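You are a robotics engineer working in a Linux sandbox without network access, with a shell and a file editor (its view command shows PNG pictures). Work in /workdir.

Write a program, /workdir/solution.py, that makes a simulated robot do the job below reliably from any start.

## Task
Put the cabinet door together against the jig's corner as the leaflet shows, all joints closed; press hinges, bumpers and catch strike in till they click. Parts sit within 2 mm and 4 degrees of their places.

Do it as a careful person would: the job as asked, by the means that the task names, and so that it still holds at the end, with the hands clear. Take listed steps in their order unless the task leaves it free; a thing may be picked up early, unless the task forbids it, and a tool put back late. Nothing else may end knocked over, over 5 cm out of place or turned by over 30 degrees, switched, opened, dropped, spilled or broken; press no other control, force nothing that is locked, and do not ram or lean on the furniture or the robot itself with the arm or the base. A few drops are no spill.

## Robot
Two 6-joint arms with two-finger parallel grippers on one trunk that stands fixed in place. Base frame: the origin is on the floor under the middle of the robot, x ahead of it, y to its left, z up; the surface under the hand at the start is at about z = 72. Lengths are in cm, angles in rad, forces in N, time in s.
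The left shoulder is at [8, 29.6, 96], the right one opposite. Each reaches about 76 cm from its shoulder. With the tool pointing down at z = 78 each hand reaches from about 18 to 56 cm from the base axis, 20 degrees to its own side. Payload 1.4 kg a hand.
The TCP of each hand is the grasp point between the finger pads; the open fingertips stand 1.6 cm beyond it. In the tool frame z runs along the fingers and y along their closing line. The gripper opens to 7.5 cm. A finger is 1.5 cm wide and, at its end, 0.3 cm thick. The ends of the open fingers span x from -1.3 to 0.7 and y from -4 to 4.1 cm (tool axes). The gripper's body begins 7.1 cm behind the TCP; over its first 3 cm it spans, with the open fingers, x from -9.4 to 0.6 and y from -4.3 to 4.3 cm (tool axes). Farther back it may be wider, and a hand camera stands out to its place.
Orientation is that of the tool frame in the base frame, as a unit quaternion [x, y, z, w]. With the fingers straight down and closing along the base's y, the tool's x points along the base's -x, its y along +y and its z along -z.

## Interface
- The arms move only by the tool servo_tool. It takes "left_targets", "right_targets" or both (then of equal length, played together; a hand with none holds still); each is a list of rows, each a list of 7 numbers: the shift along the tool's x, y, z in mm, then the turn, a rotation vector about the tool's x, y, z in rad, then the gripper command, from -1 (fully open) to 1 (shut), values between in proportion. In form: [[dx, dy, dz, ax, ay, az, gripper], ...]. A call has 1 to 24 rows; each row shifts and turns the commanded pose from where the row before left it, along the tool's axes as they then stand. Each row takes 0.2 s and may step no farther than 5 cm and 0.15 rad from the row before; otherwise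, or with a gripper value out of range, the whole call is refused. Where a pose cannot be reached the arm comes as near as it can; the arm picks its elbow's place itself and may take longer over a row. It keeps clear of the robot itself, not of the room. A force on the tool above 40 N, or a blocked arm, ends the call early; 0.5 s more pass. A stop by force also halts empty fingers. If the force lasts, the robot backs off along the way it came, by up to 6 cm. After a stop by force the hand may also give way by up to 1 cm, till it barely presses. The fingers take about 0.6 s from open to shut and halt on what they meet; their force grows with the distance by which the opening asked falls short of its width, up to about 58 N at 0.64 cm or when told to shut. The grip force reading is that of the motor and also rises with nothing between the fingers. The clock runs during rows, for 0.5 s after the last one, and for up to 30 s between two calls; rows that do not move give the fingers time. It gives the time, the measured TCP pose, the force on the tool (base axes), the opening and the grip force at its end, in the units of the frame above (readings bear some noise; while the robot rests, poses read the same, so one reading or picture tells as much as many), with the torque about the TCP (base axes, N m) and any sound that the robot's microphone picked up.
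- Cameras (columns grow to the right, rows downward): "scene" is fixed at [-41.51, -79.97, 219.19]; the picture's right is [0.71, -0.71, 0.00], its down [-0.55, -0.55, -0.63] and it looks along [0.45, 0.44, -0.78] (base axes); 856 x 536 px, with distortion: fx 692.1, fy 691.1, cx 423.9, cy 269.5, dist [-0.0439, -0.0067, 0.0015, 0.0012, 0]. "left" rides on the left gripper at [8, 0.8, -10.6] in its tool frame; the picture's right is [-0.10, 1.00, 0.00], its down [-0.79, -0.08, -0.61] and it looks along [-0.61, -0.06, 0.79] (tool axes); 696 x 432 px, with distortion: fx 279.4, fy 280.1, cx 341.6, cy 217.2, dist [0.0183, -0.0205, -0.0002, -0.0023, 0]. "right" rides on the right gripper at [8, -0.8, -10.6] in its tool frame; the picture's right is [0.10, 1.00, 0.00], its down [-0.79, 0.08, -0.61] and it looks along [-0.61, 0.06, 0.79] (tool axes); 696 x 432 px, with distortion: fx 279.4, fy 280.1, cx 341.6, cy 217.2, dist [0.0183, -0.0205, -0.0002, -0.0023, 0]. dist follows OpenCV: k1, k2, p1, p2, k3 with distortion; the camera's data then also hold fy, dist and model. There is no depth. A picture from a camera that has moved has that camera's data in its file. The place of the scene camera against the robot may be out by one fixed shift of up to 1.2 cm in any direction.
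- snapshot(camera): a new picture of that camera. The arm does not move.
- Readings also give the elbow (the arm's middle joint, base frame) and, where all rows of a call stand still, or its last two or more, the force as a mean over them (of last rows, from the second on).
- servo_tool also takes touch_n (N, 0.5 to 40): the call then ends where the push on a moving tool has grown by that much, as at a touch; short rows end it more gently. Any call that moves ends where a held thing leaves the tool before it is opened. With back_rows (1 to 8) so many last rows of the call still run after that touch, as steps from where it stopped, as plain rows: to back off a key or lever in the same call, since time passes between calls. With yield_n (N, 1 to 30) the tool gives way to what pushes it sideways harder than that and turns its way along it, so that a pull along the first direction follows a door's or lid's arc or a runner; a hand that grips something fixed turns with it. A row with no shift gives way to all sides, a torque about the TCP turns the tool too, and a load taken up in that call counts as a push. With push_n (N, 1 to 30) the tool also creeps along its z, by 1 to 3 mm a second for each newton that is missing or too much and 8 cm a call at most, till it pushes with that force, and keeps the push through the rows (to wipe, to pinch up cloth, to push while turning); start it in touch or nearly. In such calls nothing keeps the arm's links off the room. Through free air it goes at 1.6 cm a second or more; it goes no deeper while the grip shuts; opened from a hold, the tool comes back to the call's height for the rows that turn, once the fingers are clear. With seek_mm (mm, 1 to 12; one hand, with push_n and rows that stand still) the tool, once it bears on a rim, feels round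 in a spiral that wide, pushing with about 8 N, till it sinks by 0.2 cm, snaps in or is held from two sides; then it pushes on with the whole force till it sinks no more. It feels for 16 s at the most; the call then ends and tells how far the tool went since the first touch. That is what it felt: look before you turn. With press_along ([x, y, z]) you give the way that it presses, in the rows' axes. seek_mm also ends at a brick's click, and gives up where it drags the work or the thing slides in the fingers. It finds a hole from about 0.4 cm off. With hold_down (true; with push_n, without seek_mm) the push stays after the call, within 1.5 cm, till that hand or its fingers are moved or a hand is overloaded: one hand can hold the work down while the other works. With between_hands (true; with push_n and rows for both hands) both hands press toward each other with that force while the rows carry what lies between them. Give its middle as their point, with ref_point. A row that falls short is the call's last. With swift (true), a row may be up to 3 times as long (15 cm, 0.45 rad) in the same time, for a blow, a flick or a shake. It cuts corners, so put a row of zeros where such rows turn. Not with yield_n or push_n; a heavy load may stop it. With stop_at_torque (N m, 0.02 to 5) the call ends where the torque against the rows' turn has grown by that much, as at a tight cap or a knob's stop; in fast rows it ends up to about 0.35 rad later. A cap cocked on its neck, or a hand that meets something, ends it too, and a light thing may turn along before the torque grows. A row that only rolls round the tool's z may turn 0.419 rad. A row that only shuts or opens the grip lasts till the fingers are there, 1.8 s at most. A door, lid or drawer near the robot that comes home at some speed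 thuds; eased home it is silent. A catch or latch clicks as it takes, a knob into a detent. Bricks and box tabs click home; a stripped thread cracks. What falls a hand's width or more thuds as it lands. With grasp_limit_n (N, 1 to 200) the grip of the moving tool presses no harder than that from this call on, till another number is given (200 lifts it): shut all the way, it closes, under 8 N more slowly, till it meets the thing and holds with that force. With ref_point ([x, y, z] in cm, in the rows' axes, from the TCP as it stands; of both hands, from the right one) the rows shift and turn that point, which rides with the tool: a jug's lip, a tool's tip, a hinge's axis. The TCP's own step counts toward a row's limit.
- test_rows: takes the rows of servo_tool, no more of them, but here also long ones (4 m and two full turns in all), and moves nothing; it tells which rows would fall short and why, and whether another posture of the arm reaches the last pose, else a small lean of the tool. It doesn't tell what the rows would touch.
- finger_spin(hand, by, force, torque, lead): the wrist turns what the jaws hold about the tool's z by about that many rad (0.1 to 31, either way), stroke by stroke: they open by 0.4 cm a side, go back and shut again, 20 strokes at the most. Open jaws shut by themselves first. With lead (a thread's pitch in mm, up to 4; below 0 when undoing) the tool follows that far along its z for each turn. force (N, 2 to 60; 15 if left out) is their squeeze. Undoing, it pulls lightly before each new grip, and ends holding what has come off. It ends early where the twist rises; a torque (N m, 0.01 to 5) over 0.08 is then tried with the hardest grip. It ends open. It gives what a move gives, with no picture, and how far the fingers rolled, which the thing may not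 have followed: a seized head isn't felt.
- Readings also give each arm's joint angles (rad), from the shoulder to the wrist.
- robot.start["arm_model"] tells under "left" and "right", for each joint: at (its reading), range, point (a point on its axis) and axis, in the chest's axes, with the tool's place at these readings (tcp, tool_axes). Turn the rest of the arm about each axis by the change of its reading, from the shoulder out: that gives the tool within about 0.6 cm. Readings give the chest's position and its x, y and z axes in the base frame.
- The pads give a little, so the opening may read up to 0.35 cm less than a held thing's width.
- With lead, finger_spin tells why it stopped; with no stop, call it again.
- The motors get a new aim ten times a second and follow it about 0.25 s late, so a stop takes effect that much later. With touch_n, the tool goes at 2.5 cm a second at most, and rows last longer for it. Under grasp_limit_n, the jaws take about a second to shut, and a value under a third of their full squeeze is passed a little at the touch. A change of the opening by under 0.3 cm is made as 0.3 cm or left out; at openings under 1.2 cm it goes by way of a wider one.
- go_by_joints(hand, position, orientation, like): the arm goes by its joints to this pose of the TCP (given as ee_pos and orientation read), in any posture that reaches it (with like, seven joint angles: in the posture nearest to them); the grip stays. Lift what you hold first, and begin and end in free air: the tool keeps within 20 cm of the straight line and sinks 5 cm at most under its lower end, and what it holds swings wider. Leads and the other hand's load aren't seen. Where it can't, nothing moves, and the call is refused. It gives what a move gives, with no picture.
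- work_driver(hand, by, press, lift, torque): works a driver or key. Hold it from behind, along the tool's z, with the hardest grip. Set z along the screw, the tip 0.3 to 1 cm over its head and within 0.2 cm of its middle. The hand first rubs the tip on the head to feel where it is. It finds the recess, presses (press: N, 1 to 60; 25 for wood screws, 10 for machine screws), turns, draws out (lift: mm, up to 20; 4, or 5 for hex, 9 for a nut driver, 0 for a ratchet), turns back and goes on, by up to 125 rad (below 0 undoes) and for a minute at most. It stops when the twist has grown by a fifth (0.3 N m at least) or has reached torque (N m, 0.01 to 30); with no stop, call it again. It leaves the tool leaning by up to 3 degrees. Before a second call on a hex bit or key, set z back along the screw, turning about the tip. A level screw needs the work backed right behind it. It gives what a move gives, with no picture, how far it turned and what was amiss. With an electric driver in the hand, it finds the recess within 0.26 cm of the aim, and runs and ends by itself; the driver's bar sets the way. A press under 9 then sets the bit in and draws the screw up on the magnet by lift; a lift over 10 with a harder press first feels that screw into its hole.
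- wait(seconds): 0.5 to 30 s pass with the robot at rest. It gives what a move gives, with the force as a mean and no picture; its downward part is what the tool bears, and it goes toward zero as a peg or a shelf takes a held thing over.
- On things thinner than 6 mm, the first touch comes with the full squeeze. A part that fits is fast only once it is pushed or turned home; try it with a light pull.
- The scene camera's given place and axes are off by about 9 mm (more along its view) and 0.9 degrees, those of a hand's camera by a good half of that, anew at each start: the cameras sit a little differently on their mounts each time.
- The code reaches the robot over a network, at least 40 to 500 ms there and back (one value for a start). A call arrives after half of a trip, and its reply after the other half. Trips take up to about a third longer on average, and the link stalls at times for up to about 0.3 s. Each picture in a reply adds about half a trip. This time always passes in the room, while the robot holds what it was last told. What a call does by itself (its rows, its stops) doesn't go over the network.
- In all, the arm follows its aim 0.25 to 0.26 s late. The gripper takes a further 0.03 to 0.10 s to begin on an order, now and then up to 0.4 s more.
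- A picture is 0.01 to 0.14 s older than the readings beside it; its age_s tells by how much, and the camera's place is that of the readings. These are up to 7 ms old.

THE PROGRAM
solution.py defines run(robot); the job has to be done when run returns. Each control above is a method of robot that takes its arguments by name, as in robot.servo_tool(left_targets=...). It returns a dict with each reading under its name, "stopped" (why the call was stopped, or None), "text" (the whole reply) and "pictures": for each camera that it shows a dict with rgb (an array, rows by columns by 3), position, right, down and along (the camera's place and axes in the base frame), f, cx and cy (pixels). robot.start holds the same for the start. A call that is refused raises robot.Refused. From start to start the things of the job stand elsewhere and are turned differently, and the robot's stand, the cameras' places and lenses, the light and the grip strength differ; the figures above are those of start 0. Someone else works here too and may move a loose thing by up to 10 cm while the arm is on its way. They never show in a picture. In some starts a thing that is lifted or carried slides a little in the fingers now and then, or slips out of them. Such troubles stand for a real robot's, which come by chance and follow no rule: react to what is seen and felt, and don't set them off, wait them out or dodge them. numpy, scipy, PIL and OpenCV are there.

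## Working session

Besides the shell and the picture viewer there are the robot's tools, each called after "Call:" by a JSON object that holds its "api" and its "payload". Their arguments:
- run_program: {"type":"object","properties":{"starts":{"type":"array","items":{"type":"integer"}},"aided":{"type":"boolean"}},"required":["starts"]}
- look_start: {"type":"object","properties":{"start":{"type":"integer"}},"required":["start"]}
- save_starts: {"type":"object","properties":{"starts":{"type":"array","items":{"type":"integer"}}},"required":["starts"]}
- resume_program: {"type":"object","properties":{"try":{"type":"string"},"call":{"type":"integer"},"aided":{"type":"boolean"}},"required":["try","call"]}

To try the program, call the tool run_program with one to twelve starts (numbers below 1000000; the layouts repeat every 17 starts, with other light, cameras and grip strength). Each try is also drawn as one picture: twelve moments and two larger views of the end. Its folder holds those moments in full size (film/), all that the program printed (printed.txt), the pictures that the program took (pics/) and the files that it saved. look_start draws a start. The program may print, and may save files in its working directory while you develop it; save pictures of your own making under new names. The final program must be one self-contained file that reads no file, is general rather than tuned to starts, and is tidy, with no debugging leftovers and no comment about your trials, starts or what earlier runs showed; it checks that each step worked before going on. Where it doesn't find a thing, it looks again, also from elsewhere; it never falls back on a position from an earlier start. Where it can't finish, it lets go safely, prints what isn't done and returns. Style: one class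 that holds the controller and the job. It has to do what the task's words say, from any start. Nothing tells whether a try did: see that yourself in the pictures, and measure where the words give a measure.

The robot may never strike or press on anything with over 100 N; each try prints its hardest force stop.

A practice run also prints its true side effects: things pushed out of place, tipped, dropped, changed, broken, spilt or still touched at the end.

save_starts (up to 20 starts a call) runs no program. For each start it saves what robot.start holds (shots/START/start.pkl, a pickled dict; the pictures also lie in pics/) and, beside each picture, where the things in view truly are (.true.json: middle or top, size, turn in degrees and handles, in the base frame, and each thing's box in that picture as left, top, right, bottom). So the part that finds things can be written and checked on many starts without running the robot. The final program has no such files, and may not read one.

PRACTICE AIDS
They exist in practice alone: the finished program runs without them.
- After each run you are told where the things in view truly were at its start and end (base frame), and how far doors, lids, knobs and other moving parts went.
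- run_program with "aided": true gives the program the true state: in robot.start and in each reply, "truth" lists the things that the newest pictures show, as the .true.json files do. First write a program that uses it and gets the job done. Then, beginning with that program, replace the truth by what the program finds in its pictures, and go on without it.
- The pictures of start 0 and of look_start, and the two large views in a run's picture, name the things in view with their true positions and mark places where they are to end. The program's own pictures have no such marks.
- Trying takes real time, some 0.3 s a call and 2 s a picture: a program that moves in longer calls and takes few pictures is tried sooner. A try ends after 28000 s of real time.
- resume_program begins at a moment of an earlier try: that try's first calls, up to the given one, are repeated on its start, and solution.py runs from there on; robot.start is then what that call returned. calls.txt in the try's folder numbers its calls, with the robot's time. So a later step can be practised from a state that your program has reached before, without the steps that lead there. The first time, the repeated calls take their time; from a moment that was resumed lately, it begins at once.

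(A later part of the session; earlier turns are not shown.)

```bash
cd /workdir; cat dev/src/25_fit.py dev/src/30_find.py
```

```text
# ---------------------------------------------------------------- fitting a part's edges to pictures

def silhouette(view, pieces, local):
    """Points and directions, in the part's frame, along the outline of its convex pieces at this pose."""
    flats = [pixels(view, apply(local, piece)) for piece in pieces]
    hulls = [cv2.convexHull(flat, clockwise=True, returnPoints=False)[:, 0] for flat in flats]
    rows = []
    for i, (piece, flat, hull) in enumerate(zip(pieces, flats, hulls)):
        ring = np.append(hull, hull[0])
        travelled = np.r_[0, np.cumsum(length(np.diff(flat[ring], axis=0)))]
        marks = np.arange(1, travelled[-1], max(3, travelled[-1] / 60))
        side = np.searchsorted(travelled, marks) - 1
        direction = np.diff(piece[ring], axis=0)[side]
        points = piece[ring[side]] + direction * ((marks - travelled[side]) / np.diff(travelled)[side])[:, None]
        spots, outside = pixels(view, apply(local, points)), np.ones(len(points), bool)
        for j, other in enumerate(hulls):
            if j != i:
                corners = flats[j][other]
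                inward = unit(np.roll(corners, -1, 0) - corners)[:, ::-1] * [1, -1]
                outside &= ((spots[:, None] - corners) * inward).sum(2).min(1) < -1
        rows.append(np.stack([points, unit(direction)], 1)[outside])
    return np.concatenate(rows)


def edge_matches(view, kind, frame, reach):
    """Looks across each visible edge of the model, this many cm either way, for steps in the picture's tones.

    Returns the edges' points, pixels and outward normals, and for each its steps' offsets and strengths.
    """
    local = inv(view.pose) @ frame
    edges = silhouette(view, kind.pieces, local) if kind.rims is None else kind.rims
    edges = edges[project(view, apply(frame, edges[:, 0]))[1]]
    spots = pixels(view, apply(local, edges[:, 0]))
    along = unit(pixels(view, apply(local, edges[:, 0] + 0.05 * edges[:, 1])) - spots)
    normals = along[:, ::-1] * [-1, 1]
    span = np.clip(reach * view.lens[0, 0] / length(local[:3, 3]), 3, 24)
    offsets = np.arange(-round(span) - 1, round(span) + 1.1, 0.5)
    lines = spots[:, None] + normals[:, None] * offsets[:, None]
    profile = np.mean([sample(view.tones, lines + along[:, None] * k) for k in (-1.2, 0, 1.2)], 0, np.float32)
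    steps = (profile[:, :-3] - profile[:, 3:]) / 1.5
    # The lens blurs in linear light, so an edge lies nearer to its bright side than the steepest step does.
    light = profile[:, :-3, 0] + profile[:, 3:, 0]
    steps[..., 0] *= 1.1 * light / (ndimage.maximum_filter1d(light, 11) + 1)
    slope = np.maximum(steps @ TINTS[kind.colour], 0.4 * length(steps))
    before, peak, after = slope[:, :-2], slope[:, 1:-1], slope[:, 2:]
    strength = peak ** 3 / (peak ** 3 + 8 ** 3) * (peak >= before) * (peak > after)
    strength *= sample(view.clear, lines[:, 2:-3], cv2.INTER_NEAREST)
    if kind.rims is not None:
        strength[:, 1:] *= np.cumprod(1 - 0.6 * strength, 1)[:, :-1]
    found = offsets[2:-3] + 0.25 + 0.25 * np.clip((after - before) / (2 * peak - before - after + 1e-6), -1, 1)
    return edges[:, 0], spots, normals, found, strength


def edge_equations(view, frame, matches, blur):
    """Normal equations for the twist that takes the frame's edges to their matches, and which are there already."""
    points, spots, normals, found, strength = matches
    points = apply(frame, points)
    local = apply(inv(view.pose), points)
    scale = view.lens[0, 0] / length(local)[:, None]
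    gaps = found - ((pixels(view, local) - spots) * normals).sum(1, keepdims=True)
    likely = strength * np.exp(-0.5 * (gaps / np.maximum(blur * scale, 0.8)) ** 2)
    weight = likely.sum(1) / (likely.sum(1) + 0.1) / (1 + (0.06 * scale[:, 0]) ** 2)
    error = (likely * gaps).sum(1) / (likely.sum(1) + 1e-9)
    across = np.column_stack([normals, -(normals * local[:, :2]).sum(1) / local[:, 2]]) @ view.pose[:3, :3].T
    rows = np.column_stack([across, np.cross(points - frame[:3, 3], across)]) * view.lens[0, 0] / local[:, 2:]
    hits = np.minimum(2 * (strength * (np.abs(gaps) < np.maximum(1.2, 0.07 * scale))).sum(1), 1)
    return rows.T * weight @ rows, rows.T @ (weight * error), hits


def stages(reach):
    """How far edges are looked for, and how widely their matches are then weighed, from coarse to fine."""
    return (reach, np.array([0.6, 0.4, 0.25]) * reach), (reach / 2, np.array([0.15, 0.08, 0.05]) * reach), (0.15, [0.02] * 2)


def fit_edges(kind, guess, views, freedom, reach=0.6):
    """The pose near the guess at which the model's edges lie on the pictures', and the share of them that do.

    The rows of freedom are the twists by which the guess may be off.
    """
    state = np.zeros(len(freedom))
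    for span, blurs in stages(reach):
        matches = [edge_matches(view, kind, nudged(guess, state @ freedom), span) for view in views]
        for blur in blurs:
            frame = nudged(guess, state @ freedom)
            normal, drive, hits = zip(*(edge_equations(view, frame, *pair, blur) for view, *pair in zip(views, matches)))
            normal = freedom @ sum(normal) @ freedom.T + np.eye(len(state))
            state = state + np.linalg.solve(normal, freedom @ sum(drive) - state)
    return nudged(guess, state @ freedom), np.concatenate([*hits, np.zeros(5)]).mean()


def best_fit(kind, guesses, views, freedom, reach):
    return max((fit_edges(kind, guess, views, freedom, reach) for guess in guesses), key=lambda fit: fit[1])


def loose(shift, height, tilt, yaw):
    """How far a pose may be off: level shift and height in cm, tilt and yaw in degrees."""
    return np.diag([shift, shift, height, *np.radians([tilt, tilt, yaw])])


def registration(views, prior, information, things):
    """The calibration state that also puts the edges of things (kind, pose, freedom) where the views show them."""
    ends = np.cumsum([len(prior)] + [len(freedom) for _, _, freedom in things])
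    information = linalg.block_diag(information, np.eye(ends[-1] - ends[0]))
    state = prior = np.r_[prior, np.zeros(ends[-1] - ends[0])]
    columns = np.eye(len(state))
    for span, blurs in stages(0.5):
        matches = {}
        for blur in blurs:
            cameras, slopes = modelled_cameras(views, state[:ends[0]])
            normal, drive = information.copy(), information @ (prior - state)
            for (i, view), (j, (kind, guess, freedom)) in itertools.product(enumerate(views), enumerate(things)):
                own = freedom.T @ columns[ends[j]:ends[j + 1]]
                view.pose, frame = cameras[i], nudged(guess, own @ state)
                if (i, j) not in matches:
                    matches[i, j] = edge_matches(view, kind, frame, span)
                square, pull, _ = edge_equations(view, frame, matches[i, j], blur)
                rows = own - carried(view.pose[:3, 3], frame[:3, 3]) @ slopes[6 * i:6 * i + 6] @ columns[:ends[0]]
                normal += rows.T @ square @ rows
                drive += rows.T @ pull
            state = state + np.linalg.solve(normal, drive)
    return state[:ends[0]]
# ---------------------------------------------------------------- finding parts

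CELL, MAP_LOW, MAP_HIGH = 0.125, np.array([-40, -90]), np.array([30, 50])


def under(relief, points):
    """What a map of the bench holds under these points."""
    cells = np.clip(np.round((points[..., :2] - MAP_LOW) / CELL).astype(int), 0, np.array(relief.shape[:2]) - 1)
    return relief[cells[..., 0], cells[..., 1]]


def overhead(views, colour, points):
    """The likeness to a material at these points, as a mean over the views; the nearer ones count more."""
    total, weights = np.zeros((2, *points.shape[:-1]), np.float32)
    for view in views:
        spots, seen = project(view, points)
        weight = 1 / ((points[seen] - np.float32(view.pose[:3, 3])) ** 2).sum(1)
        total[seen] += weight * likeness(sample(view.tones, spots[seen]), colour)
        weights[seen] += weight
    return total / (weights + 1e-5)


def footprint(image, low, cell, pieces, value=1):
    """Fills in the plan of convex pieces on a map that begins at low."""
    for piece in pieces:
        outline = cv2.convexHull(np.round((piece[:, 1::-1] - low[::-1]) / cell * 16).astype(np.int32))
        cv2.fillConvexPoly(image, outline, value, shift=4)
    return image


def placed(kind, frame):
    return [apply(frame, piece) for piece in kind.pieces]


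def standing_out(likely, plan):
    """For each place of the plan on the map, how much likelier its inside is than a band round it."""
    band = cv2.dilate(plan, np.ones((3, 3)), iterations=4) - plan
    return cv2.matchTemplate(likely, plan / plan.sum() - band / band.sum(), cv2.TM_CCORR)


def lying(kind, count):
    """The ways that a part can lie with its middle over the origin, at so many headings."""
    frames = []
    for rest in kind.rests:
        upright_and_round = len(kind.turns) > 2 and abs(rest[2, 2]) > 0.9
        centred = pose(-apply(rest, [kind.middle])[0] * (X + Y)) @ rest
        frames += list(turned(Z, np.linspace(0, 360, 1 if upright_and_round else count, False)) @ centred)
    return np.array(frames)


def proposals(kind, views, low, high, ground, count):
    """Rough poses on the ground, the best first, at which the kind's plan stands out from its surroundings."""
    radius = length(kind.points - kind.middle).max()
    cell = np.clip(radius / 25, 0.15, 0.3)
    size = int(radius / cell) + 8
    points = plane(low - size * cell, high + size * cell, cell, 0)
    points[..., 2] = under(ground, points)
    height = 2 * kind.half[2] if kind.rims is not None else min(np.ptp(kind.points[:, 0]) / 2, 1.3)
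    likely = overhead(views, kind.colour, points + np.float32(height * Z))
    likely[points[..., 2] > 3.5] = 0
    points = points[size:-size, size:-size]
    frames = lying(kind, int(8 * radius) + 4)
    best, which = np.full(points.shape[:2], -1.0), np.zeros(points.shape[:2], int)
    for index, frame in enumerate(frames):
        pieces = placed(kind, frame)[:1 if kind.rims is not None else None]
        plan = footprint(np.zeros((2 * size + 1,) * 2, np.float32), np.full(2, -size * cell), cell, pieces)
        score = standing_out(likely, plan)
        which[score > best] = index
        best = np.maximum(best, score)
    found = []
    for _ in range(count):
        at = np.unravel_index(best.argmax(), best.shape)
        found.append(pose(points[at]) @ frames[which[at]])
        best[length(points - points[at]) < max(2, np.ptp(kind.points[:, :2], axis=0).min())] = -1
    return found


def best_views(views, kind, frame, count=4):
    """The views that show the most of a part, and the largest."""
    def worth(view):
        return project(view, apply(frame, kind.points))[1].mean() ** 2 / length(view.pose[:3, 3] - frame[:3, 3])

    return sorted(views, key=worth, reverse=True)[:count]


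def masked(view, pieces):
    """The view with these convex pieces left out of what it shows clearly."""
    back = inv(view.pose)
    local = [piece for piece in (apply(back, piece) for piece in pieces) if piece[:, 2].max() > 1]
    return SimpleNamespace(**{**vars(view), "clear": paint(view.clear.copy(), view, local, 0, margin=2)})


def zoomed(view, spot, cell, size):
    """The part of a view round a spot, so many pixels either way, at about so many cm a pixel."""
    scale = length(view.pose[:3, 3] - spot) / view.lens[0, 0] / cell
    corner = size - scale * pixels(view, apply(inv(view.pose), [spot]))[0]
    warp = np.array([[scale, 0, corner[0]], [0, scale, corner[1]], [0, 0, 1]])
    tones, clear = (cv2.warpAffine(image, warp[:2], (2 * size + 1,) * 2) for image in (view.tones, view.clear))
    return SimpleNamespace(pose=view.pose, lens=warp @ view.lens, distortion=view.distortion, tones=tones, clear=clear)


def overlaps(kind, frames, shifts, views):
    """For each pose and each shift of it, from 0 to 1: how nearly the outline covers a patch of its material and no more."""
    spot = apply(frames[0], [kind.middle])[0]
    cell = max(0.09, length(kind.points - kind.middle).max() / 22)
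    size, spare = 40, int(1.5 * length(shifts).max() / cell) + 2
    total, weights = np.zeros((2, len(frames), len(shifts)))
    for view in views:
        patch = zoomed(view, spot, cell, size + spare)
        clear = patch.clear.astype(np.float32)
        likely = likeness(patch.tones, kind.colour) * clear
        at = pixels(patch, apply(inv(view.pose), spot + shifts)) - size
        for i, frame in enumerate(frames):
            inside = paint(np.zeros_like(clear), patch, placed(kind, inv(view.pose) @ frame), 1)[spare:-spare, spare:-spare]
            band = cv2.dilate(inside, np.ones((3, 3)), iterations=5) - inside
            hit, stray, seen = (cv2.matchTemplate(image, part, cv2.TM_CCORR) / (inside.sum() + 1)
                                for image, part in ((likely, inside), (likely, band), (clear, inside)))
            ratio = hit / (stray + 0.8 * seen + 0.2)
            total[i] += sample(seen * (ratio + cv2.dilate(ratio, np.ones((3, 3)))) / 2, at)
            weights[i] += sample(seen, at)
    return total / np.maximum(weights, 0.5)


def likely_poses(kind, views, guess, reach):
    """The few poses near a guess in which a piece of hardware best matches the pictures, however it lies."""
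    middle = apply(guess, [kind.middle])[0]
    spot = np.r_[middle[:2], apply(guess, kind.points)[:, 2].min()]
    frames, steps = pose(spot) @ lying(kind, 30 if kind is HINGE else 16), np.linspace(-reach, reach, 25)
    shifts = grid(steps, steps, [0])
    scores = overlaps(kind, frames, shifts, best_views(views, kind, guess, 3))
    return [pose(shifts[scores[i].argmax()]) @ frames[i] for i in np.argsort(-scores.max(1))[:4]]


def marks_seen(kind, frame, views):
    """From 0 to 1, how much darker the board's holes and groove look than the wood beside them."""
    spots, steps, normals = np.moveaxis(kind.marks, 1, 0)
    darker = [0.15]
    for view in views:
        facing = (unit(apply(inv(frame), [view.pose[:3, 3]]) - spots) * normals).sum(1) > 0.35
        pixel, seen = project(view, apply(frame, [spots, spots + steps, spots - steps]))
        dark, *beside = sample(view.tones, pixel)[..., 0] + 1.0
        darker += list((1 - dark / np.mean(beside, 0))[facing & seen.all(0)])
    return np.mean(np.clip(darker, 0, 0.4)) / 0.4


def find_jig(views):
    """The jig's pose in the frame of the views, by its dark plate."""
    best, middle = (-1, None), pose([13.25, 15.25, 0])
    for level in (71.8, 72.6, 73.4):
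        points = plane([5, -45], [80, 60], 0.3, level)
        likely = np.pad(overhead(views, PLATE, points), 80)
        for frame in turned(Z, np.arange(-30, 31, 2)) @ middle:
            plan, low = np.zeros((161, 161), np.float32), np.full(2, -24)
            footprint(plan, low, 0.3, [apply(frame, box((-26.5, 0), (-30.5, 0), (0, 0)))])
            score = standing_out(likely, footprint(plan, low, 0.3, apply(frame, STRIPS), 0))
            if score.max() > best[0]:
                best = score.max(), pose(points.reshape(-1, 3)[score.argmax()]) @ frame
    return best_fit(JIG, pose(grid(*[[-0.4, 0.4]] * 3)) @ best[1], views, loose(1, 0.6, 0, 2), 0.8)


def find_wall(views):
    """The x at which the bench ends."""
    points = plane([5, -62], [40, 30], 0.25, BENCH)
    return points[(np.percentile(overhead(views, TABLE, points), 85, axis=1) > 0.5).sum(), 0, 0]


def wall_pieces(wall):
    return [grid([wall], [y, y + 10], [BENCH, 10, 30]) for y in range(-120, 70, 10)]


def woodwork(views, things):
    """A height map of the low wooden fixtures on the bench, such as the rack that the planks lie on."""
    wood = np.uint8(overhead(views, WOOD, plane(MAP_LOW, MAP_HIGH, CELL, 0.3)) > 0.6)
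    known = footprint(np.zeros_like(wood), MAP_LOW, CELL, [piece for thing in things for piece in placed(thing.kind, thing.pose)])
    wood = cv2.morphologyEx(wood & 1 - cv2.dilate(known, np.ones((13, 13))), cv2.MORPH_OPEN, np.ones((6, 6)))
    heights = np.where(wood, 0.3, BENCH).astype(np.float32)
    racked = [apply(thing.pose, 1.1 * PLANK.points) for thing in things if thing.kind is PLANK]
    return np.maximum(heights, footprint(np.full_like(heights, BENCH), MAP_LOW, CELL, racked, BENCH + 0.1))


def clutter(views, things, wall):
    """A height map of whatever dark or metal stands on the bench: what no two pictures see past."""
    points = plane(MAP_LOW, MAP_HIGH, 2 * CELL, BENCH)
    inside = (points[..., 0] > -28) & (points[..., 0] < wall - 0.8) & (points[..., 1] < 30)
    white = [piece for thing in things if thing.kind.colour == WHITE for piece in placed(thing.kind, thing.pose)]
    verdicts = []
    for view in views:
        solid = np.maximum(likeness(view.tones, METAL), likeness(view.tones, RUBBER)) > 0.4
        verdicts.append(np.where(solid, masked(view, white + wall_pieces(wall)).clear, 2 * view.clear))
    heights = np.full(inside.shape, BENCH, np.float32)
    for level in np.arange(0.2, 12, 0.5):
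        column = np.float32(points[inside] * [1, 1, 0] + level * Z)
        votes = np.array([sample(verdict, project(view, column)[0], cv2.INTER_NEAREST) * project(view, column)[1]
                          for view, verdict in zip(views, verdicts)])
        solid, free = (votes == 1).sum(0), (votes == 2).sum(0)
        inside[inside] = (solid >= 2) & (free < np.maximum(2, solid / 3))
        heights[inside] = level + 0.5
    heights[inside] = 30
    heights[points[..., 0] > wall] = 60
    return heights.repeat(2, 0).repeat(2, 1)


def freedom_of(kind):
    """How a part's pose may differ from the way that it was taken to lie."""
    if kind.rims is None:
        return loose(0.6, 0.3, 5, 10) if kind is HINGE else loose(0.5, 0.1, 0, 15)
    return loose(0.6, 0.4, 8, 3) if kind is PLANK else loose(0.6, 0, 0, 4)


def viewing_distance(kind):
    return 18 + length(kind.points).max() / 2


def fitted(kind, guess, views, plain, freedom, reach):
    """The pose fitted from a guess, with its score: about 1 for the real thing, below 0.5 for none.

    The plain views are the same ones without what looks like the part's material but is something else.
    """
    count = 3 if kind.rims is None else 6
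    frame, score = fit_edges(kind, guess, best_views(views, kind, guess, count), freedom, reach)
    if kind.rims is None:
        score = 1.45 * score ** 0.3 * overlaps(kind, [frame], np.zeros((1, 3)), best_views(plain, kind, guess, count)).item() ** 1.5
    return frame, score


def judged(kind, guess, views, plain):
    """As fitted, but it also counts whether a board's marks are there and whether hardware lies as it mostly does."""
    frame, score = fitted(kind, guess, views, plain, freedom_of(kind), 0.5 if kind.rims is None else 0.8)
    if kind.rims is not None and len(kind.marks):
        score *= 0.55 + 0.55 * marks_seen(kind, frame, best_views(views, kind, frame, 6))
    elif kind in (BUMPER, STRIKE) and abs(frame[2, 2] - kind.rests[0, 2, 2]) > 0.5:
        score *= 0.86
    return frame, score


def exposed(thing, relief):
    """The thing's kind without those rims that lie against or under something else."""
    if thing.kind.rims is None:
        return thing.kind
    points = apply(thing.pose, thing.kind.rims[:, 0])
    return SimpleNamespace(**{**vars(thing.kind), "rims": thing.kind.rims[points[:, 2] > under(relief, points)[:, 2] + 0.1]})
```

```bash
cd /workdir; cat dev/src/40_plan.py; grep -h "CHECKPOINT\|FAILED\|STOPPED\|HEARD" runs/037_start34/printed.txt | cut -c1-150
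```

```text
# ---------------------------------------------------------------- room to move

RADII = np.array([0, 0.125, 0.25, 0.5, 1, 2], np.float32)
ATTITUDES = aimed(0, 0, 0, *grid(np.arange(-180, 180, 15), np.arange(-45, 61, 15), np.arange(-45, 46, 15)).T)


def raise_map(heights, thing):
    """Raises a height map to the thing's upper faces."""
    for piece, faces in zip(placed(thing.kind, thing.pose), thing.kind.faces):
        first, last = (np.clip((ends[:2] - MAP_LOW) / CELL + 1, 0, heights.shape).astype(int)
                       for ends in (piece.min(0) - CELL, piece.max(0)))
        patch = heights[first[0]:last[0], first[1]:last[1]]
        faces = faces @ inv(thing.pose)
        slopes = np.where(faces[:, 2] < 0, np.minimum(faces[:, 2], -1e-3), np.maximum(faces[:, 2], 1e-3))
        places = MAP_LOW + CELL * grid(*map(np.arange, first, last))
        levels = -(places @ faces[:, :2].T + faces[:, 3] - 0.02) / slopes
        top, bottom = levels[:, slopes > 0].min(1), levels[:, slopes < 0].max(1)
        np.maximum(patch, np.where(top >= bottom, top - 0.02, BENCH).reshape(patch.shape), out=patch, casting="unsafe")


def grown(heights):
    """The height map with everything on it made wider by each of RADII."""
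    discs = [cv2.getStructuringElement(cv2.MORPH_ELLIPSE, (2 * round(radius / CELL) + 1,) * 2) for radius in RADII]
    return np.stack([cv2.dilate(heights, disc) for disc in discs], -1)


def gaps(relief, points):
    """How far points are from what the map shows. Height counts double, as it is the better known."""
    return np.minimum(RADII, 2 * (points[..., 2:].astype(np.float32) - under(relief, points))).max(-1)


def gripper_points(opening):
    """Points on the gripper and its wrist, and how many times more room than the fingertips each of them wants."""
    levels = [1.6, 1.25, 0.9, 0.3, -0.4, -1, -1.6, -2.4, -3.5, -4.7, -6]
    sections = np.column_stack([np.interp(levels, FINGER[::-1, 0], column[::-1]) for column in FINGER.T])
    points = np.concatenate([
        *finger_points(opening, sections, np.linspace(0, 1, 4)),
        grid(np.linspace(-9.4, 0.6, 5), np.linspace(-4.3, 4.3, 5), [-7.1]), box((-9.4, 0.6), (-4.3, 4.3), (-10.1, -10)),
        box((6.5, 9.8), (-2.2, 2.2), (-13, -9.3)), grid([3.5, 11], [-2, 2], [-11]),
        lathe([(4.5, -14), (4.5, -19)], WRIST[0], sides=8)])
    return points, np.interp(points[:, 2], [-7, 0], [4, 1])


def room(arm, relief, tools, opening, load=None):
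    """The room round the gripper at these poses, by its tightest point; below zero if the arm cannot get there."""
    points, wants = gripper_points(opening)
    if load is not None:
        points, wants = np.concatenate([points, load]), np.r_[wants, np.full(len(load), 2)]
    flat, points = tools.reshape(-1, 4, 4).astype(np.float32), points.astype(np.float32)
    result, reached = np.full(len(flat), -1.0), np.flatnonzero(flat[:, 2, 2] < 0.2)
    reached = reached[(gaps(relief, apply(flat[reached], points[::23])) > -2).all(1)]
    joints = joints_for(arm, flat[reached])
    reached, joints = reached[slack(joints) > 0.04], joints[slack(joints) > 0.04]
    for first in range(0, len(reached), 500):
        batch = slice(first, first + 500)
        body = off_body(apply(forward(arm.hand, joints[batch])[:, -1], points[wants > 3.9])).min(1)
        body = np.minimum(body, off_body(apply(inv(base_of(arm)) @ flat[reached[batch]], points[wants < 3.9][::5])).min(1))
        result[reached[batch]] = np.minimum((gaps(relief, apply(flat[reached[batch]], points)) / wants).min(1), body / 2)
    return result.reshape(tools.shape[:-2])


def strain(arm, tools):
    """A cost for postures near the joints' limits, across the trunk or at full stretch."""
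    joints = joints_for(arm, tools)
    return 0.1 / np.maximum(slack(joints), 0.01) + 5 * (np.maximum(joints[..., 0] - 0.8, 0) + np.maximum(0.9 - joints[..., 2], 0))


def awkwardness(arm, relief, tools, opening, hover=2.5):
    """The cost of working at these poses, coming straight down to them; infinite where that cannot be done."""
    clear = room(arm, relief, tools, opening)
    costs, fine = np.full(clear.shape, np.inf), clear > 0.1
    reached = slack(joints_for(arm, pose(hover * Z) @ tools[fine])) > 0.03
    costs[fine] = np.where(reached, 0.5 / clear[fine] + strain(arm, tools[fine]), np.inf)
    return costs


def route(arm, relief, goal, load):
    """The lowest way through free air to the goal, as poses to go to in turn."""
    def clearance(stops):
        path = np.concatenate([between(arm, *pair, np.linspace(0, 1, 25)) for pair in zip(stops, stops[1:])])
        ends = np.minimum(length(path[:, :3, 3] - stops[0][:3, 3]), length(path[:, :3, 3] - goal[:3, 3]))
        return (room(arm, relief, path, arm.opening, load) - np.minimum(0.45, 0.2 * ends - 0.3)).min()

    ways = [[arm.tool, goal]]
    for back, up in sorted(grid([0, 3, 7, 12], [0, 2, 4, 7, 11, 16]).tolist(), key=sum)[1:]:
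        level = min(arm.tool[2, 3], goal[2, 3]) + up
        ways.append([arm.tool, *(pose([-back, 0, max(level - end[2, 3], 0)]) @ end for end in (arm.tool, goal)), goal])
    return next((way for way in ways if clearance(way) >= 0), None) or max(ways, key=clearance)


# ---------------------------------------------------------------- grasps

def lowest(tools, opening=0):
    """How far the fingers reach down from the TCP."""
    return (finger_points(opening).reshape(-1, 3) @ np.swapaxes(tools[..., :3, :3], -1, -2))[..., 2].min(-1)


def board_grasps(kind, pitches):
    """Tool poses in a board's frame with the fingers on its long sides, what each costs, and the width between them."""
    depths, spans = ([0.7], [0, 1.5, 3, 8.4]) if kind is PLANK else ([0.62, 1.4], np.array([0, 0.15, 0.3]) * kind.half.max())
    flip, pitch, depth, shift = grid([0, 180], pitches, depths, np.unique([spans, np.negative(spans)])).T
    tools = aimed(0, 0, 0, flip, pitch)
    tools[:, 0, 3] = shift - apply(tools, [[-0.15, 0, 1.3]])[:, 0, 0]
    tools[:, 2, 3] = kind.half[2] - depth - lowest(tools)
    costs = np.abs(shift) / 3 + (pitch / 30) ** 2 / depth + 1 / depth
    return turned(Z, 0 if kind is RAIL else 90) @ tools, costs, 2 * kind.half[:2].min()


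def arm_grasps(pitches):
    """The same for the sides of a hinge's arm."""
    flip, pitch, height, depth = grid([0, 180], pitches, [3.2, 4.4, 5.4], [0.6, 1.1]).T
    tools = pose(0.6 * X + np.outer(height, Z)) @ aimed(0, 0, 0, flip, pitch) @ pose(np.outer(depth - 1.6, Z) + 0.2 * X)
    return tools, np.abs(height - 4.2) / 2 + 1 / depth, 1.7


def under_pads(tools, points):
    """How far inside the fingers' outline these points lie, seen along the closing line."""
    x, _, z = np.moveaxis(apply(inv(tools), points), -1, 0)
    return np.min([1.6 - z, FINGER_FRONT - x, x - np.interp(z, FINGER[::-1, 0], FINGER[::-1, 1])], 0)


def end_on(middle, headings, depths, shifts):
    """Tool poses that close along a part's axis. They come from these headings, to these depths past the axis."""
    heading, flip, depth, shift = grid(headings, [0, 180], depths, shifts).T
    return (pose(middle * Z) @ turned(Z, heading) @ turned(Y, -90) @ turned(Z, 90 + flip)
            @ pose(np.outer(depth - 1.6, Z) + np.outer(shift + 0.2, X)))


def cup_grasps(headings):
    """Grasps across the rim of a hinge's cup and the pin next to it, clear of the foot of the arm."""
    tools = end_on(-0.55, headings, np.arange(-0.9, 0.7, 0.25), np.arange(-2.25, 2.3, 0.25))
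    rim_cover = under_pads(tools, lathe([(1.45, 0)], sides=48)).max(1)
    pin_cover = under_pads(tools, [[-0.95, -2.35, 0], [-0.95, 2.35, 0]]).max(1)
    foot = -under_pads(tools, grid([0.27, 0.6, 0.95], [-0.64, 0, 0.64], [0])).max(1)
    margin = np.minimum(foot, np.maximum(rim_cover, pin_cover + 0.15) + 0.5 * np.clip(np.minimum(rim_cover, pin_cover), -0.2, 0.3))
    return tools[margin > 0.35], 2 / margin[margin > 0.35], 1.25


def head_grasps(kind, pitches):
    """The same for the round head of a bumper or the strike; the more of its side the pads cover, the better."""
    radius, height = kind.pieces[0][16, ::2]
    flip, pitch, depth, shift = grid([0, 180], pitches, [0.15, 0.3, 0.5], [-0.25, 0, 0.25]).T
    tools = pose(height / 2 * Z) @ aimed(0, 0, 0, flip, pitch) @ pose(np.outer(depth - 1.6, Z) + np.outer(shift + 0.16, X))
    cover = np.clip(0.5 + under_pads(tools, np.linspace(0, height, 9)[:, None] * Z) / 0.5, 0, 1).mean(1)
    return tools[cover > 0.55], 8 * (1 - cover[cover > 0.55]), 2 * radius


def grasps_of(kind, spacing):
    """All grasps for a kind of thing, at pitches so many degrees apart, with their costs and widths."""
    pitches = np.arange(-165, 166, spacing)
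    if kind.rims is not None:
        families = [board_grasps(kind, pitches[np.abs(pitches - 5) < 52])]
    elif kind is HINGE:
        families = [arm_grasps(pitches), cup_grasps(pitches[np.abs(pitches) < 53])]
    else:
        families = [head_grasps(kind, pitches[np.abs(pitches) < 143])]
    if kind is BUMPER:
        families.append((end_on(0.1, [0], [0.2], [-0.25, 0, 0.25]), np.tile([6, 4, 6], 2), 2))
    return [np.concatenate(part) for part in zip(*((tools, costs, np.full(len(tools), width)) for tools, costs, width in families))]


def outline(kind):
    """Points all round a thing, close enough together to check its room by."""
    if kind.rims is None:
        return kind.points[::3]
    counts = np.ceil(kind.half[:2] * 1.5).astype(int) + 1
    bottom = grid(*(np.linspace(-half, half, count) for half, count in zip(kind.half, counts)), [-kind.half[2]])
    return np.concatenate([kind.points, bottom[(np.abs(bottom[:, :2]) > kind.half[:2] - 0.01).any(1)]])
CHECKPOINT cal call 106 t 211.9
CHECKPOINT clear call 107 t 213.1
CHECKPOINT b1 call 172 t 327.5
CHECKPOINT b2 call 218 t 409.4
CHECKPOINT b3 call 273 t 504.4
CHECKPOINT b4 call 335 t 620.5
[846] FAILED the plank doesn't go home
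CHECKPOINT b5 call 523 t 940.1
CHECKPOINT b6 call 625 t 1122.5
[1389] STOPPED None ["right hand out of reach, approached as far as the arm can: row 10 (row 10: the arm would meet the robot's body; short by 1.2 cm 
[1390] FAILED the right hand was None
CHECKPOINT b7 call 806 t 1490.4
[1510] STOPPED stopped in row 24 (right hand): the force on the tool passed its limit at 40 N (the readings are from after the stop); the commanded po
[1510] FAILED the right hand was None
[1764] HEARD heard: snap []
CHECKPOINT h1 call 943 t 1772.2
[1772] FAILED no hand gets the hinge to its place
[1807] FAILED no hand gets the hinge to its place
[1841] FAILED no hand gets the hinge to its place
[1874] FAILED no hand gets the hinge to its place
CHECKPOINT x call 964 t 1895.5
```

```bash
cd /workdir; cat dev/src/10_robot.py; sed -n '/def features/,/def calibration/p' dev/src/20_pictures.py
```

```text
# ---------------------------------------------------------------- the robot (the right arm mirrors the left)

HANDS = {"left": 1, "right": -1}
LINKS = np.array([[6, 30, 96], [2, 0, 0], [0, 0, 26.4], [24.5, 0, 6], [0, 0, -7.4], [0, 0, 0]])
AXES = np.array([-Z, Y, Y, Y, X, Z])
ZEROS = np.array([0, 0, 1, 1, 1, 0]) * np.pi / 2
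LIMITS = np.array([[-2.583, -1.536, 0.3, -1.536, 0.035, -2.059], [3.019, 2.059, 3.054, 1.536, 3.107, 2.059]])
WRIST = np.array([-4.4, 0, -16.63])
LINK_WEIGHTS = 9.8 * np.array([1.5, 1.0, 0.45, 0.4, 0.7])
DOWN = turned(Y, 180)
FULL_OPENING = 7.5
FRICTION = np.array([3, 6, 5.5, 5, 4.5, 4]) / 1000  # how far each joint trails its command
STIFFNESS = np.array([75, 75, 75, 11, 11, 10]) * 100  # N cm for each rad that a joint is off its command
FINGERTIP = np.array([-0.15, 0, 1.5])

# A finger's sections: z, the x of its sloping edge, and its thickness. Its straight edge lies at FINGER_FRONT.
FINGER_FRONT = 0.57
FINGER = np.array([[1.6, -0.9, 0.27], [0.9, -1.2, 0.38], [-0.4, -2.3, 0.57], [-1.6, -3.4, 0.86], [-2.4, -4.2, 1.15],
                   [-6.0, -8.4, 2.5], [-7.1, -9.4, 2.6]])
# Straight edges of the fingers' outline as the left camera sees it: the finger's side and two points.
FINGER_EDGES = np.array([
    [-1, 0.609, -2.380, -5.216, 0.603, -0.888, -1.665], [-1, 0.575, -0.625, -0.594, 0.578, -0.273, 1.335],
    [-1, -1.188, 0.000, 0.785, -3.973, -0.163, -2.320], [-1, 0.421, -2.475, -6.256, -1.277, -2.474, -6.257],
    [1, 0.568, 0.874, -1.566, 0.570, 2.175, -4.661], [1, 0.547, 0.292, 1.336, 0.554, 0.602, -0.407],
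    [1, -1.033, -0.007, 0.949, -3.364, 0.107, -1.641], [1, 0.387, 2.465, -5.747, 0.389, 2.466, -6.721],
    [1, 0.153, 2.531, -6.939, -0.582, 2.537, -6.935], [1, 0.628, -1.481, -6.440, 0.611, -2.730, -6.430]])

# Each joint truly stands off its reading by a constant, by its give under load and by its backlash.
JOINT_ERRORS = np.array([[0] * 6, [0, 5e-4, 7e-4, 8e-3, 11e-3, 9e-3], [24e-4, 5e-4, 5e-4, 10e-4, 15e-4, 5e-4]])
JOINT_ERROR_SPREAD = np.array([[1e-4, 0.007, 0.007, 0.035, 0.035, 0.035], [1e-4] * 3 + [1e-3] * 3, [4e-4] * 6])
MOUNT_SPREAD = np.repeat([0.8, 0.012], 3)
VIEW_SPREAD = np.repeat([0.03, 0.0008], 3)


def mirrored(hand, frame):
    flip = np.array([1, HANDS[hand], 1, 1])
    return frame * flip * flip[:, None]


def aimed(x, y, z, yaw=0, pitch=0, lean=0):
    """A tool pose: fingers down, then leant to the left, pitched outward and turned about the vertical."""
    return pose([x, y, z]) @ turned(Z, yaw) @ turned(Y, -pitch) @ turned(X, lean) @ DOWN


def drawn_mount(hand):
    """The camera's pose in the tool frame by the robot's data."""
    side = HANDS[hand]
    right, along = np.array([-0.0975 * side, 0.9952, 0]), np.array([-0.6083, -0.0596 * side, 0.7915])
    axes = np.column_stack([right, np.cross(along, right), along])
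    return pose([8, 0.8 * side, -10.6], Rotation.from_matrix(axes).as_rotvec())


def forward(hand, joints):
    """The frames of the six joints and of the tool."""
    frame, frames = np.eye(4), []
    for i in range(6):
        frame = frame @ pose(LINKS[i], np.multiply.outer(joints[..., i] - ZEROS[i], AXES[i]))
        frames.append(frame)
    frames.append(frame @ DOWN @ pose(-WRIST))
    return mirrored(hand, np.stack(frames, -3))


def inverse(hand, tool):
    """The joint angles for a tool pose, elbow up. Out of reach, the elbow's angle falls outside its limits."""
    link = mirrored(hand, tool) @ pose(WRIST) @ DOWN
    x, y, z = np.moveaxis(link[..., :3, 3] - LINKS[0], -1, 0)
    swing = -np.arctan2(y, x)
    wrist = pose(turn=np.multiply.outer(swing, Z)) @ link
    pitch = np.arctan2(wrist[..., 0, 2], wrist[..., 2, 2])
    out = np.hypot(x, y) - LINKS[1, 0] - LINKS[4, 2] * np.sin(pitch)
    up = z - LINKS[4, 2] * np.cos(pitch)
    upper, fore = length(LINKS[2]), length(LINKS[3])
    bend = np.arccos(np.clip((out ** 2 + up ** 2 - upper ** 2 - fore ** 2) / (2 * upper * fore), -1, 1))
    lift = np.arctan2(out, up) - np.arctan2(fore * np.sin(bend), upper + fore * np.cos(bend))
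    elbow = bend + np.arctan2(LINKS[3, 2], LINKS[3, 0])
    side = np.pi / 2 - np.arcsin(np.clip(wrist[..., 1, 2], -1, 1))
    roll = np.arctan2(wrist[..., 1, 0], wrist[..., 1, 1])
    return np.stack([swing, lift, elbow, pitch + np.pi - lift - elbow, side, roll], -1)


def slack(joints):
    """How far the joint nearest to a limit is from it."""
    return np.minimum(joints - LIMITS[0], LIMITS[1] - joints).min(-1)


def jacobian(hand, frames, point):
    """For each joint, the twist that it gives to a point riding with the tool."""
    axes = HANDS[hand] * np.einsum("...jik,jk->...ji", frames[..., :6, :3, :3], AXES * [1, HANDS[hand], 1])
    return np.concatenate([np.cross(axes, point[..., None, :] - frames[..., :6, :3, 3]), axes], -1)


def bearing(arm, frames, force):
    """The joints' torques, in N cm, with which the arm's working point exerts a force."""
    levers = jacobian(arm.hand, frames, apply(frames[..., -1, :, :], [arm.point])[..., 0, :])[..., :3]
    return np.einsum("...ij,...j->...i", levers, force @ base_of(arm)[:3, :3])


def error_terms(arm, joints, force):
    """What JOINT_ERRORS are multiplied by. The arm's drift is the way that each joint last moved."""
    frames = forward(arm.hand, joints)
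    origins = frames[..., :3, 3]
    centres = [(origins[..., i, :] + origins[..., i + 1, :]) / 2 for i in range(1, 5)]
    centres.append(apply(frames[..., 6, :, :], [[WRIST[0], 0, -10]])[..., 0, :])
    torque = -(bearing(arm, frames, force) + sum(weight * jacobian(arm.hand, frames, centre)[..., 2] * (np.arange(6) <= i + 1)
                                                 for i, (weight, centre) in enumerate(zip(LINK_WEIGHTS, centres)))) / 100
    return np.stack([np.ones_like(torque), torque, np.clip(torque / 0.05 - arm.drift, -1, 1)], -2)


def finger_points(opening, sections=FINGER, across=(0, 1)):
    """Points on the outer and inner faces of both fingers, in the tool frame."""
    points = np.array([[FINGER_FRONT + (back - FINGER_FRONT) * part, opening / 2 + layer * thickness * (1 - part / 2), z]
                       for z, back, thickness in sections for part in across for layer in (0, 1)])
    return np.stack([points, points * [1, -1, 1]])


def base_of(arm):
    return pose(arm.state[24:27], arm.state[27:30])


def joints_for(arm, tools):
    """The joint angles that the arm reads with its tool truly at these poses, but for its give."""
    return inverse(arm.hand, inv(base_of(arm)) @ tools) - arm.state[:6]


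def off_body(points):
    """How far points in the robot's frame are from its platform, the arms' feet and the mast."""
    x, y, z = np.moveaxis(points, -1, 0)
    above = np.minimum(z - 85, np.minimum(np.hypot(x - 6, np.abs(y) - 30) - 7, np.hypot(x, y) - 9))
    return np.maximum(np.maximum(x - 16.8, np.abs(y) - 44.5), above)


def eased(count):
    parts = np.linspace(0, 1, count + 1)
    return 0.4 * parts + 0.6 * parts ** 2 * (3 - 2 * parts)


def between(arm, start, end, parts):
    """Poses on the straight line between two, turning as the joints would."""
    parts = parts[:, None]
    joints = joints_for(arm, start) * (1 - parts) + joints_for(arm, end) * parts
    path = base_of(arm) @ forward(arm.hand, joints + arm.state[:6])[:, -1]
    path[:, :3, 3] = start[:3, 3] * (1 - parts) + end[:3, 3] * parts
    return path


def reachable_steps(start, path):
    """The path with its first poses drawn toward the start, so that no step is longer than a row may be."""
    path = path.copy()
    for i, goal in enumerate(path):
        step = twist_between(start, goal)
        start = path[i] = nudged(start, step / max(1, length(step[:3]) / 4.9, length(step[3:]) / 0.148))
    return path
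```

```bash
cd /workdir; for s in 35 36 37 39 43 45 50; do echo == $s; grep -h "CHECKPOINT\|FAILED\|STOPPED\|HEARD" runs/037_start$s/printed.txt | cut -c1-170 | sed 's/CHECKPOINT //' | tr '\n' '|'; echo; done; ls runs/037_start42/pics | head -40
```

```text
== 35
cal call 98 t 209.5|clear call 132 t 275.7|b1 call 198 t 402.2|b2 call 244 t 489.4|b3 call 299 t 591.8|b4 call 350 t 683.3|b5 call 428 t 812.1|b6 call 559 t 1055.9|b7 call 612 t 1167.3|[1241] HEARD heard: snap []|[1241] STOPPED stopped in row 4 (right hand): the arm was blocked; the commanded pose is now the measured one []|h1 call 649 t 1248.6|[1405] HEARD heard: snap []|h2 call 731 t 1412.8|[1515] HEARD heard: snap []|h3 call 787 t 1520.9|[1586] FAILED the fingers missed the bumper|[1644] FAILED the fingers missed the bumper|crash call 900 t 1738.9|
== 36
cal call 99 t 202.4|[626] FAILED no hand gets the catch strike to its place|[1000] FAILED no hand gets the catch strike to its place|clear call 429 t 1079.3|b1 call 494 t 1197.0|b2 call 559 t 1313.0|b3 call 610 t 1404.0|b4 call 661 t 1492.3|[1663] FAILED the plank doesn't go home|b5 call 820 t 1742.7|b6 call 962 t 1994.3|b7 call 1020 t 2105.6|[2247] HEARD heard: snap []|h1 call 1096 t 2254.5|[2373] HEARD heard: snap []|h2 call 1164 t 2379.6|[2572] FAILED the catch strike doesn't go into its hole|crash call 1329 t 2698.2|
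== 37
cal call 92 t 189.0|clear call 129 t 250.1|b1 call 193 t 371.7|b2 call 243 t 460.7|b3 call 328 t 609.2|b4 call 381 t 699.3|b5 call 447 t 806.8|b6 call 588 t 1060.8|b7 call 652 t 1183.0|[1358] FAILED the hinge isn't in its hole|[1704] FAILED no hand gets the hinge to its place|[2117] FAILED no hand gets the hinge to its place|[2412] FAILED no hand gets the hinge to its place|x call 1098 t 2419.7|
== 39
cal call 125 t 249.2|[286] FAILED the fingers missed the bumper|clear call 215 t 414.5|b1 call 278 t 515.8|b2 call 325 t 594.9|b3 call 379 t 677.7|b4 call 430 t 773.7|[774] FAILED no hand gets at the plank|[821] FAILED no hand gets at the plank|[831] FAILED no hand gets at the plank|[840] FAILED no hand gets at the plank|x call 468 t 842.3|
== 43
cal call 107 t 247.9|clear call 139 t 314.0|b1 call 196 t 426.3|b2 call 241 t 514.2|b3 call 292 t 606.7|b4 call 360 t 742.4|b5 call 441 t 891.5|b6 call 543 t 1081.4|b7 call 589 t 1172.2|[1444] FAILED no hand gets the hinge to its place|[1717] FAILED no hand gets the hinge to its place|[2006] FAILED no hand gets the hinge to its place|[2290] FAILED no hand gets the hinge to its place|x call 963 t 2297.2|
== 45
cal call 172 t 388.7|[442] STOPPED stopped in row 1 (left hand): the force on the tool passed its limit at 40 N (the readings are from after the stop); the commanded pose is now the measured |[447] FAILED the bumper has slipped out|clear call 260 t 573.6|b1 call 320 t 677.4|b2 call 370 t 762.4|b3 call 422 t 851.0|b4 call 485 t 955.9|[956] FAILED no hand gets at the plank|[988] FAILED no hand gets at the plank|[997] FAILED no hand gets at the plank|[1006] FAILED no hand gets at the plank|x call 509 t 1007.4|
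== 50
cal call 105 t 210.3|clear call 136 t 269.6|b1 call 200 t 377.5|b2 call 246 t 459.7|b3 call 308 t 566.9|b4 call 364 t 657.5|b5 call 443 t 785.7|b6 call 534 t 939.2|b7 call 586 t 1030.0|[1123] STOPPED stopped in row 22 (right hand): the force on the tool passed its limit at 42 N (the readings are from after the stop); the commanded pose is now the measur|[1124] FAILED the right hand was None|[1147] STOPPED None ["right hand out of reach, approached as far as the arm can: row 1 (row 1: the arm can't take that pose from this posture; short by 0.0 cm and 0.052 r|[1563] STOPPED stopped in row 4 (right hand): the arm was blocked; the commanded pose is now the measured one []|[1601] HEARD heard: snap []|h1 call 820 t 1606.6|[1641] STOPPED stopped in row 2 (right hand): the force on the tool passed its limit at 40 N (the readings are from after the stop); the commanded pose is now the measure|[1642] FAILED the right hand was None|[1652] FAILED no hand gets the hinge to its place|[1775] STOPPED stopped in row 16 (right hand): the force on the tool passed its limit at 40 N (the readings are from after the stop); the commanded pose is now the measur|[1776] FAILED the right hand was None|[1796] STOPPED stopped in row 19 (right hand): the force on the tool passed its limit at 40 N (the readings are from after the stop); the commanded pose is now the measur|x call 885 t 1797.8|[1817] STOPPED stopped in row 12 (right hand): the force on the tool passed its limit at 40 N (the readings are from after the stop); the commanded pose is now the measur|crash call 892 t 1818.6|
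000_left.json
000_left.png
000_right.json
000_right.png
000_scene.json
000_scene.png
004_left.json
004_left.png
006_right.json
006_right.png
009_left.json
009_left.png
012_right.json
012_right.png
017_left.json
017_left.png
019_right.json
019_right.png
023_left.json
023_left.png
025_right.json
025_right.png
029_left.json
029_left.png
031_right.json
031_right.png
035_left.json
035_left.png
037_right.json
037_right.png
041_left.json
041_left.png
043_right.json
043_right.png
047_left.json
047_left.png
049_right.json
049_right.png
053_left.json
053_left.png
```

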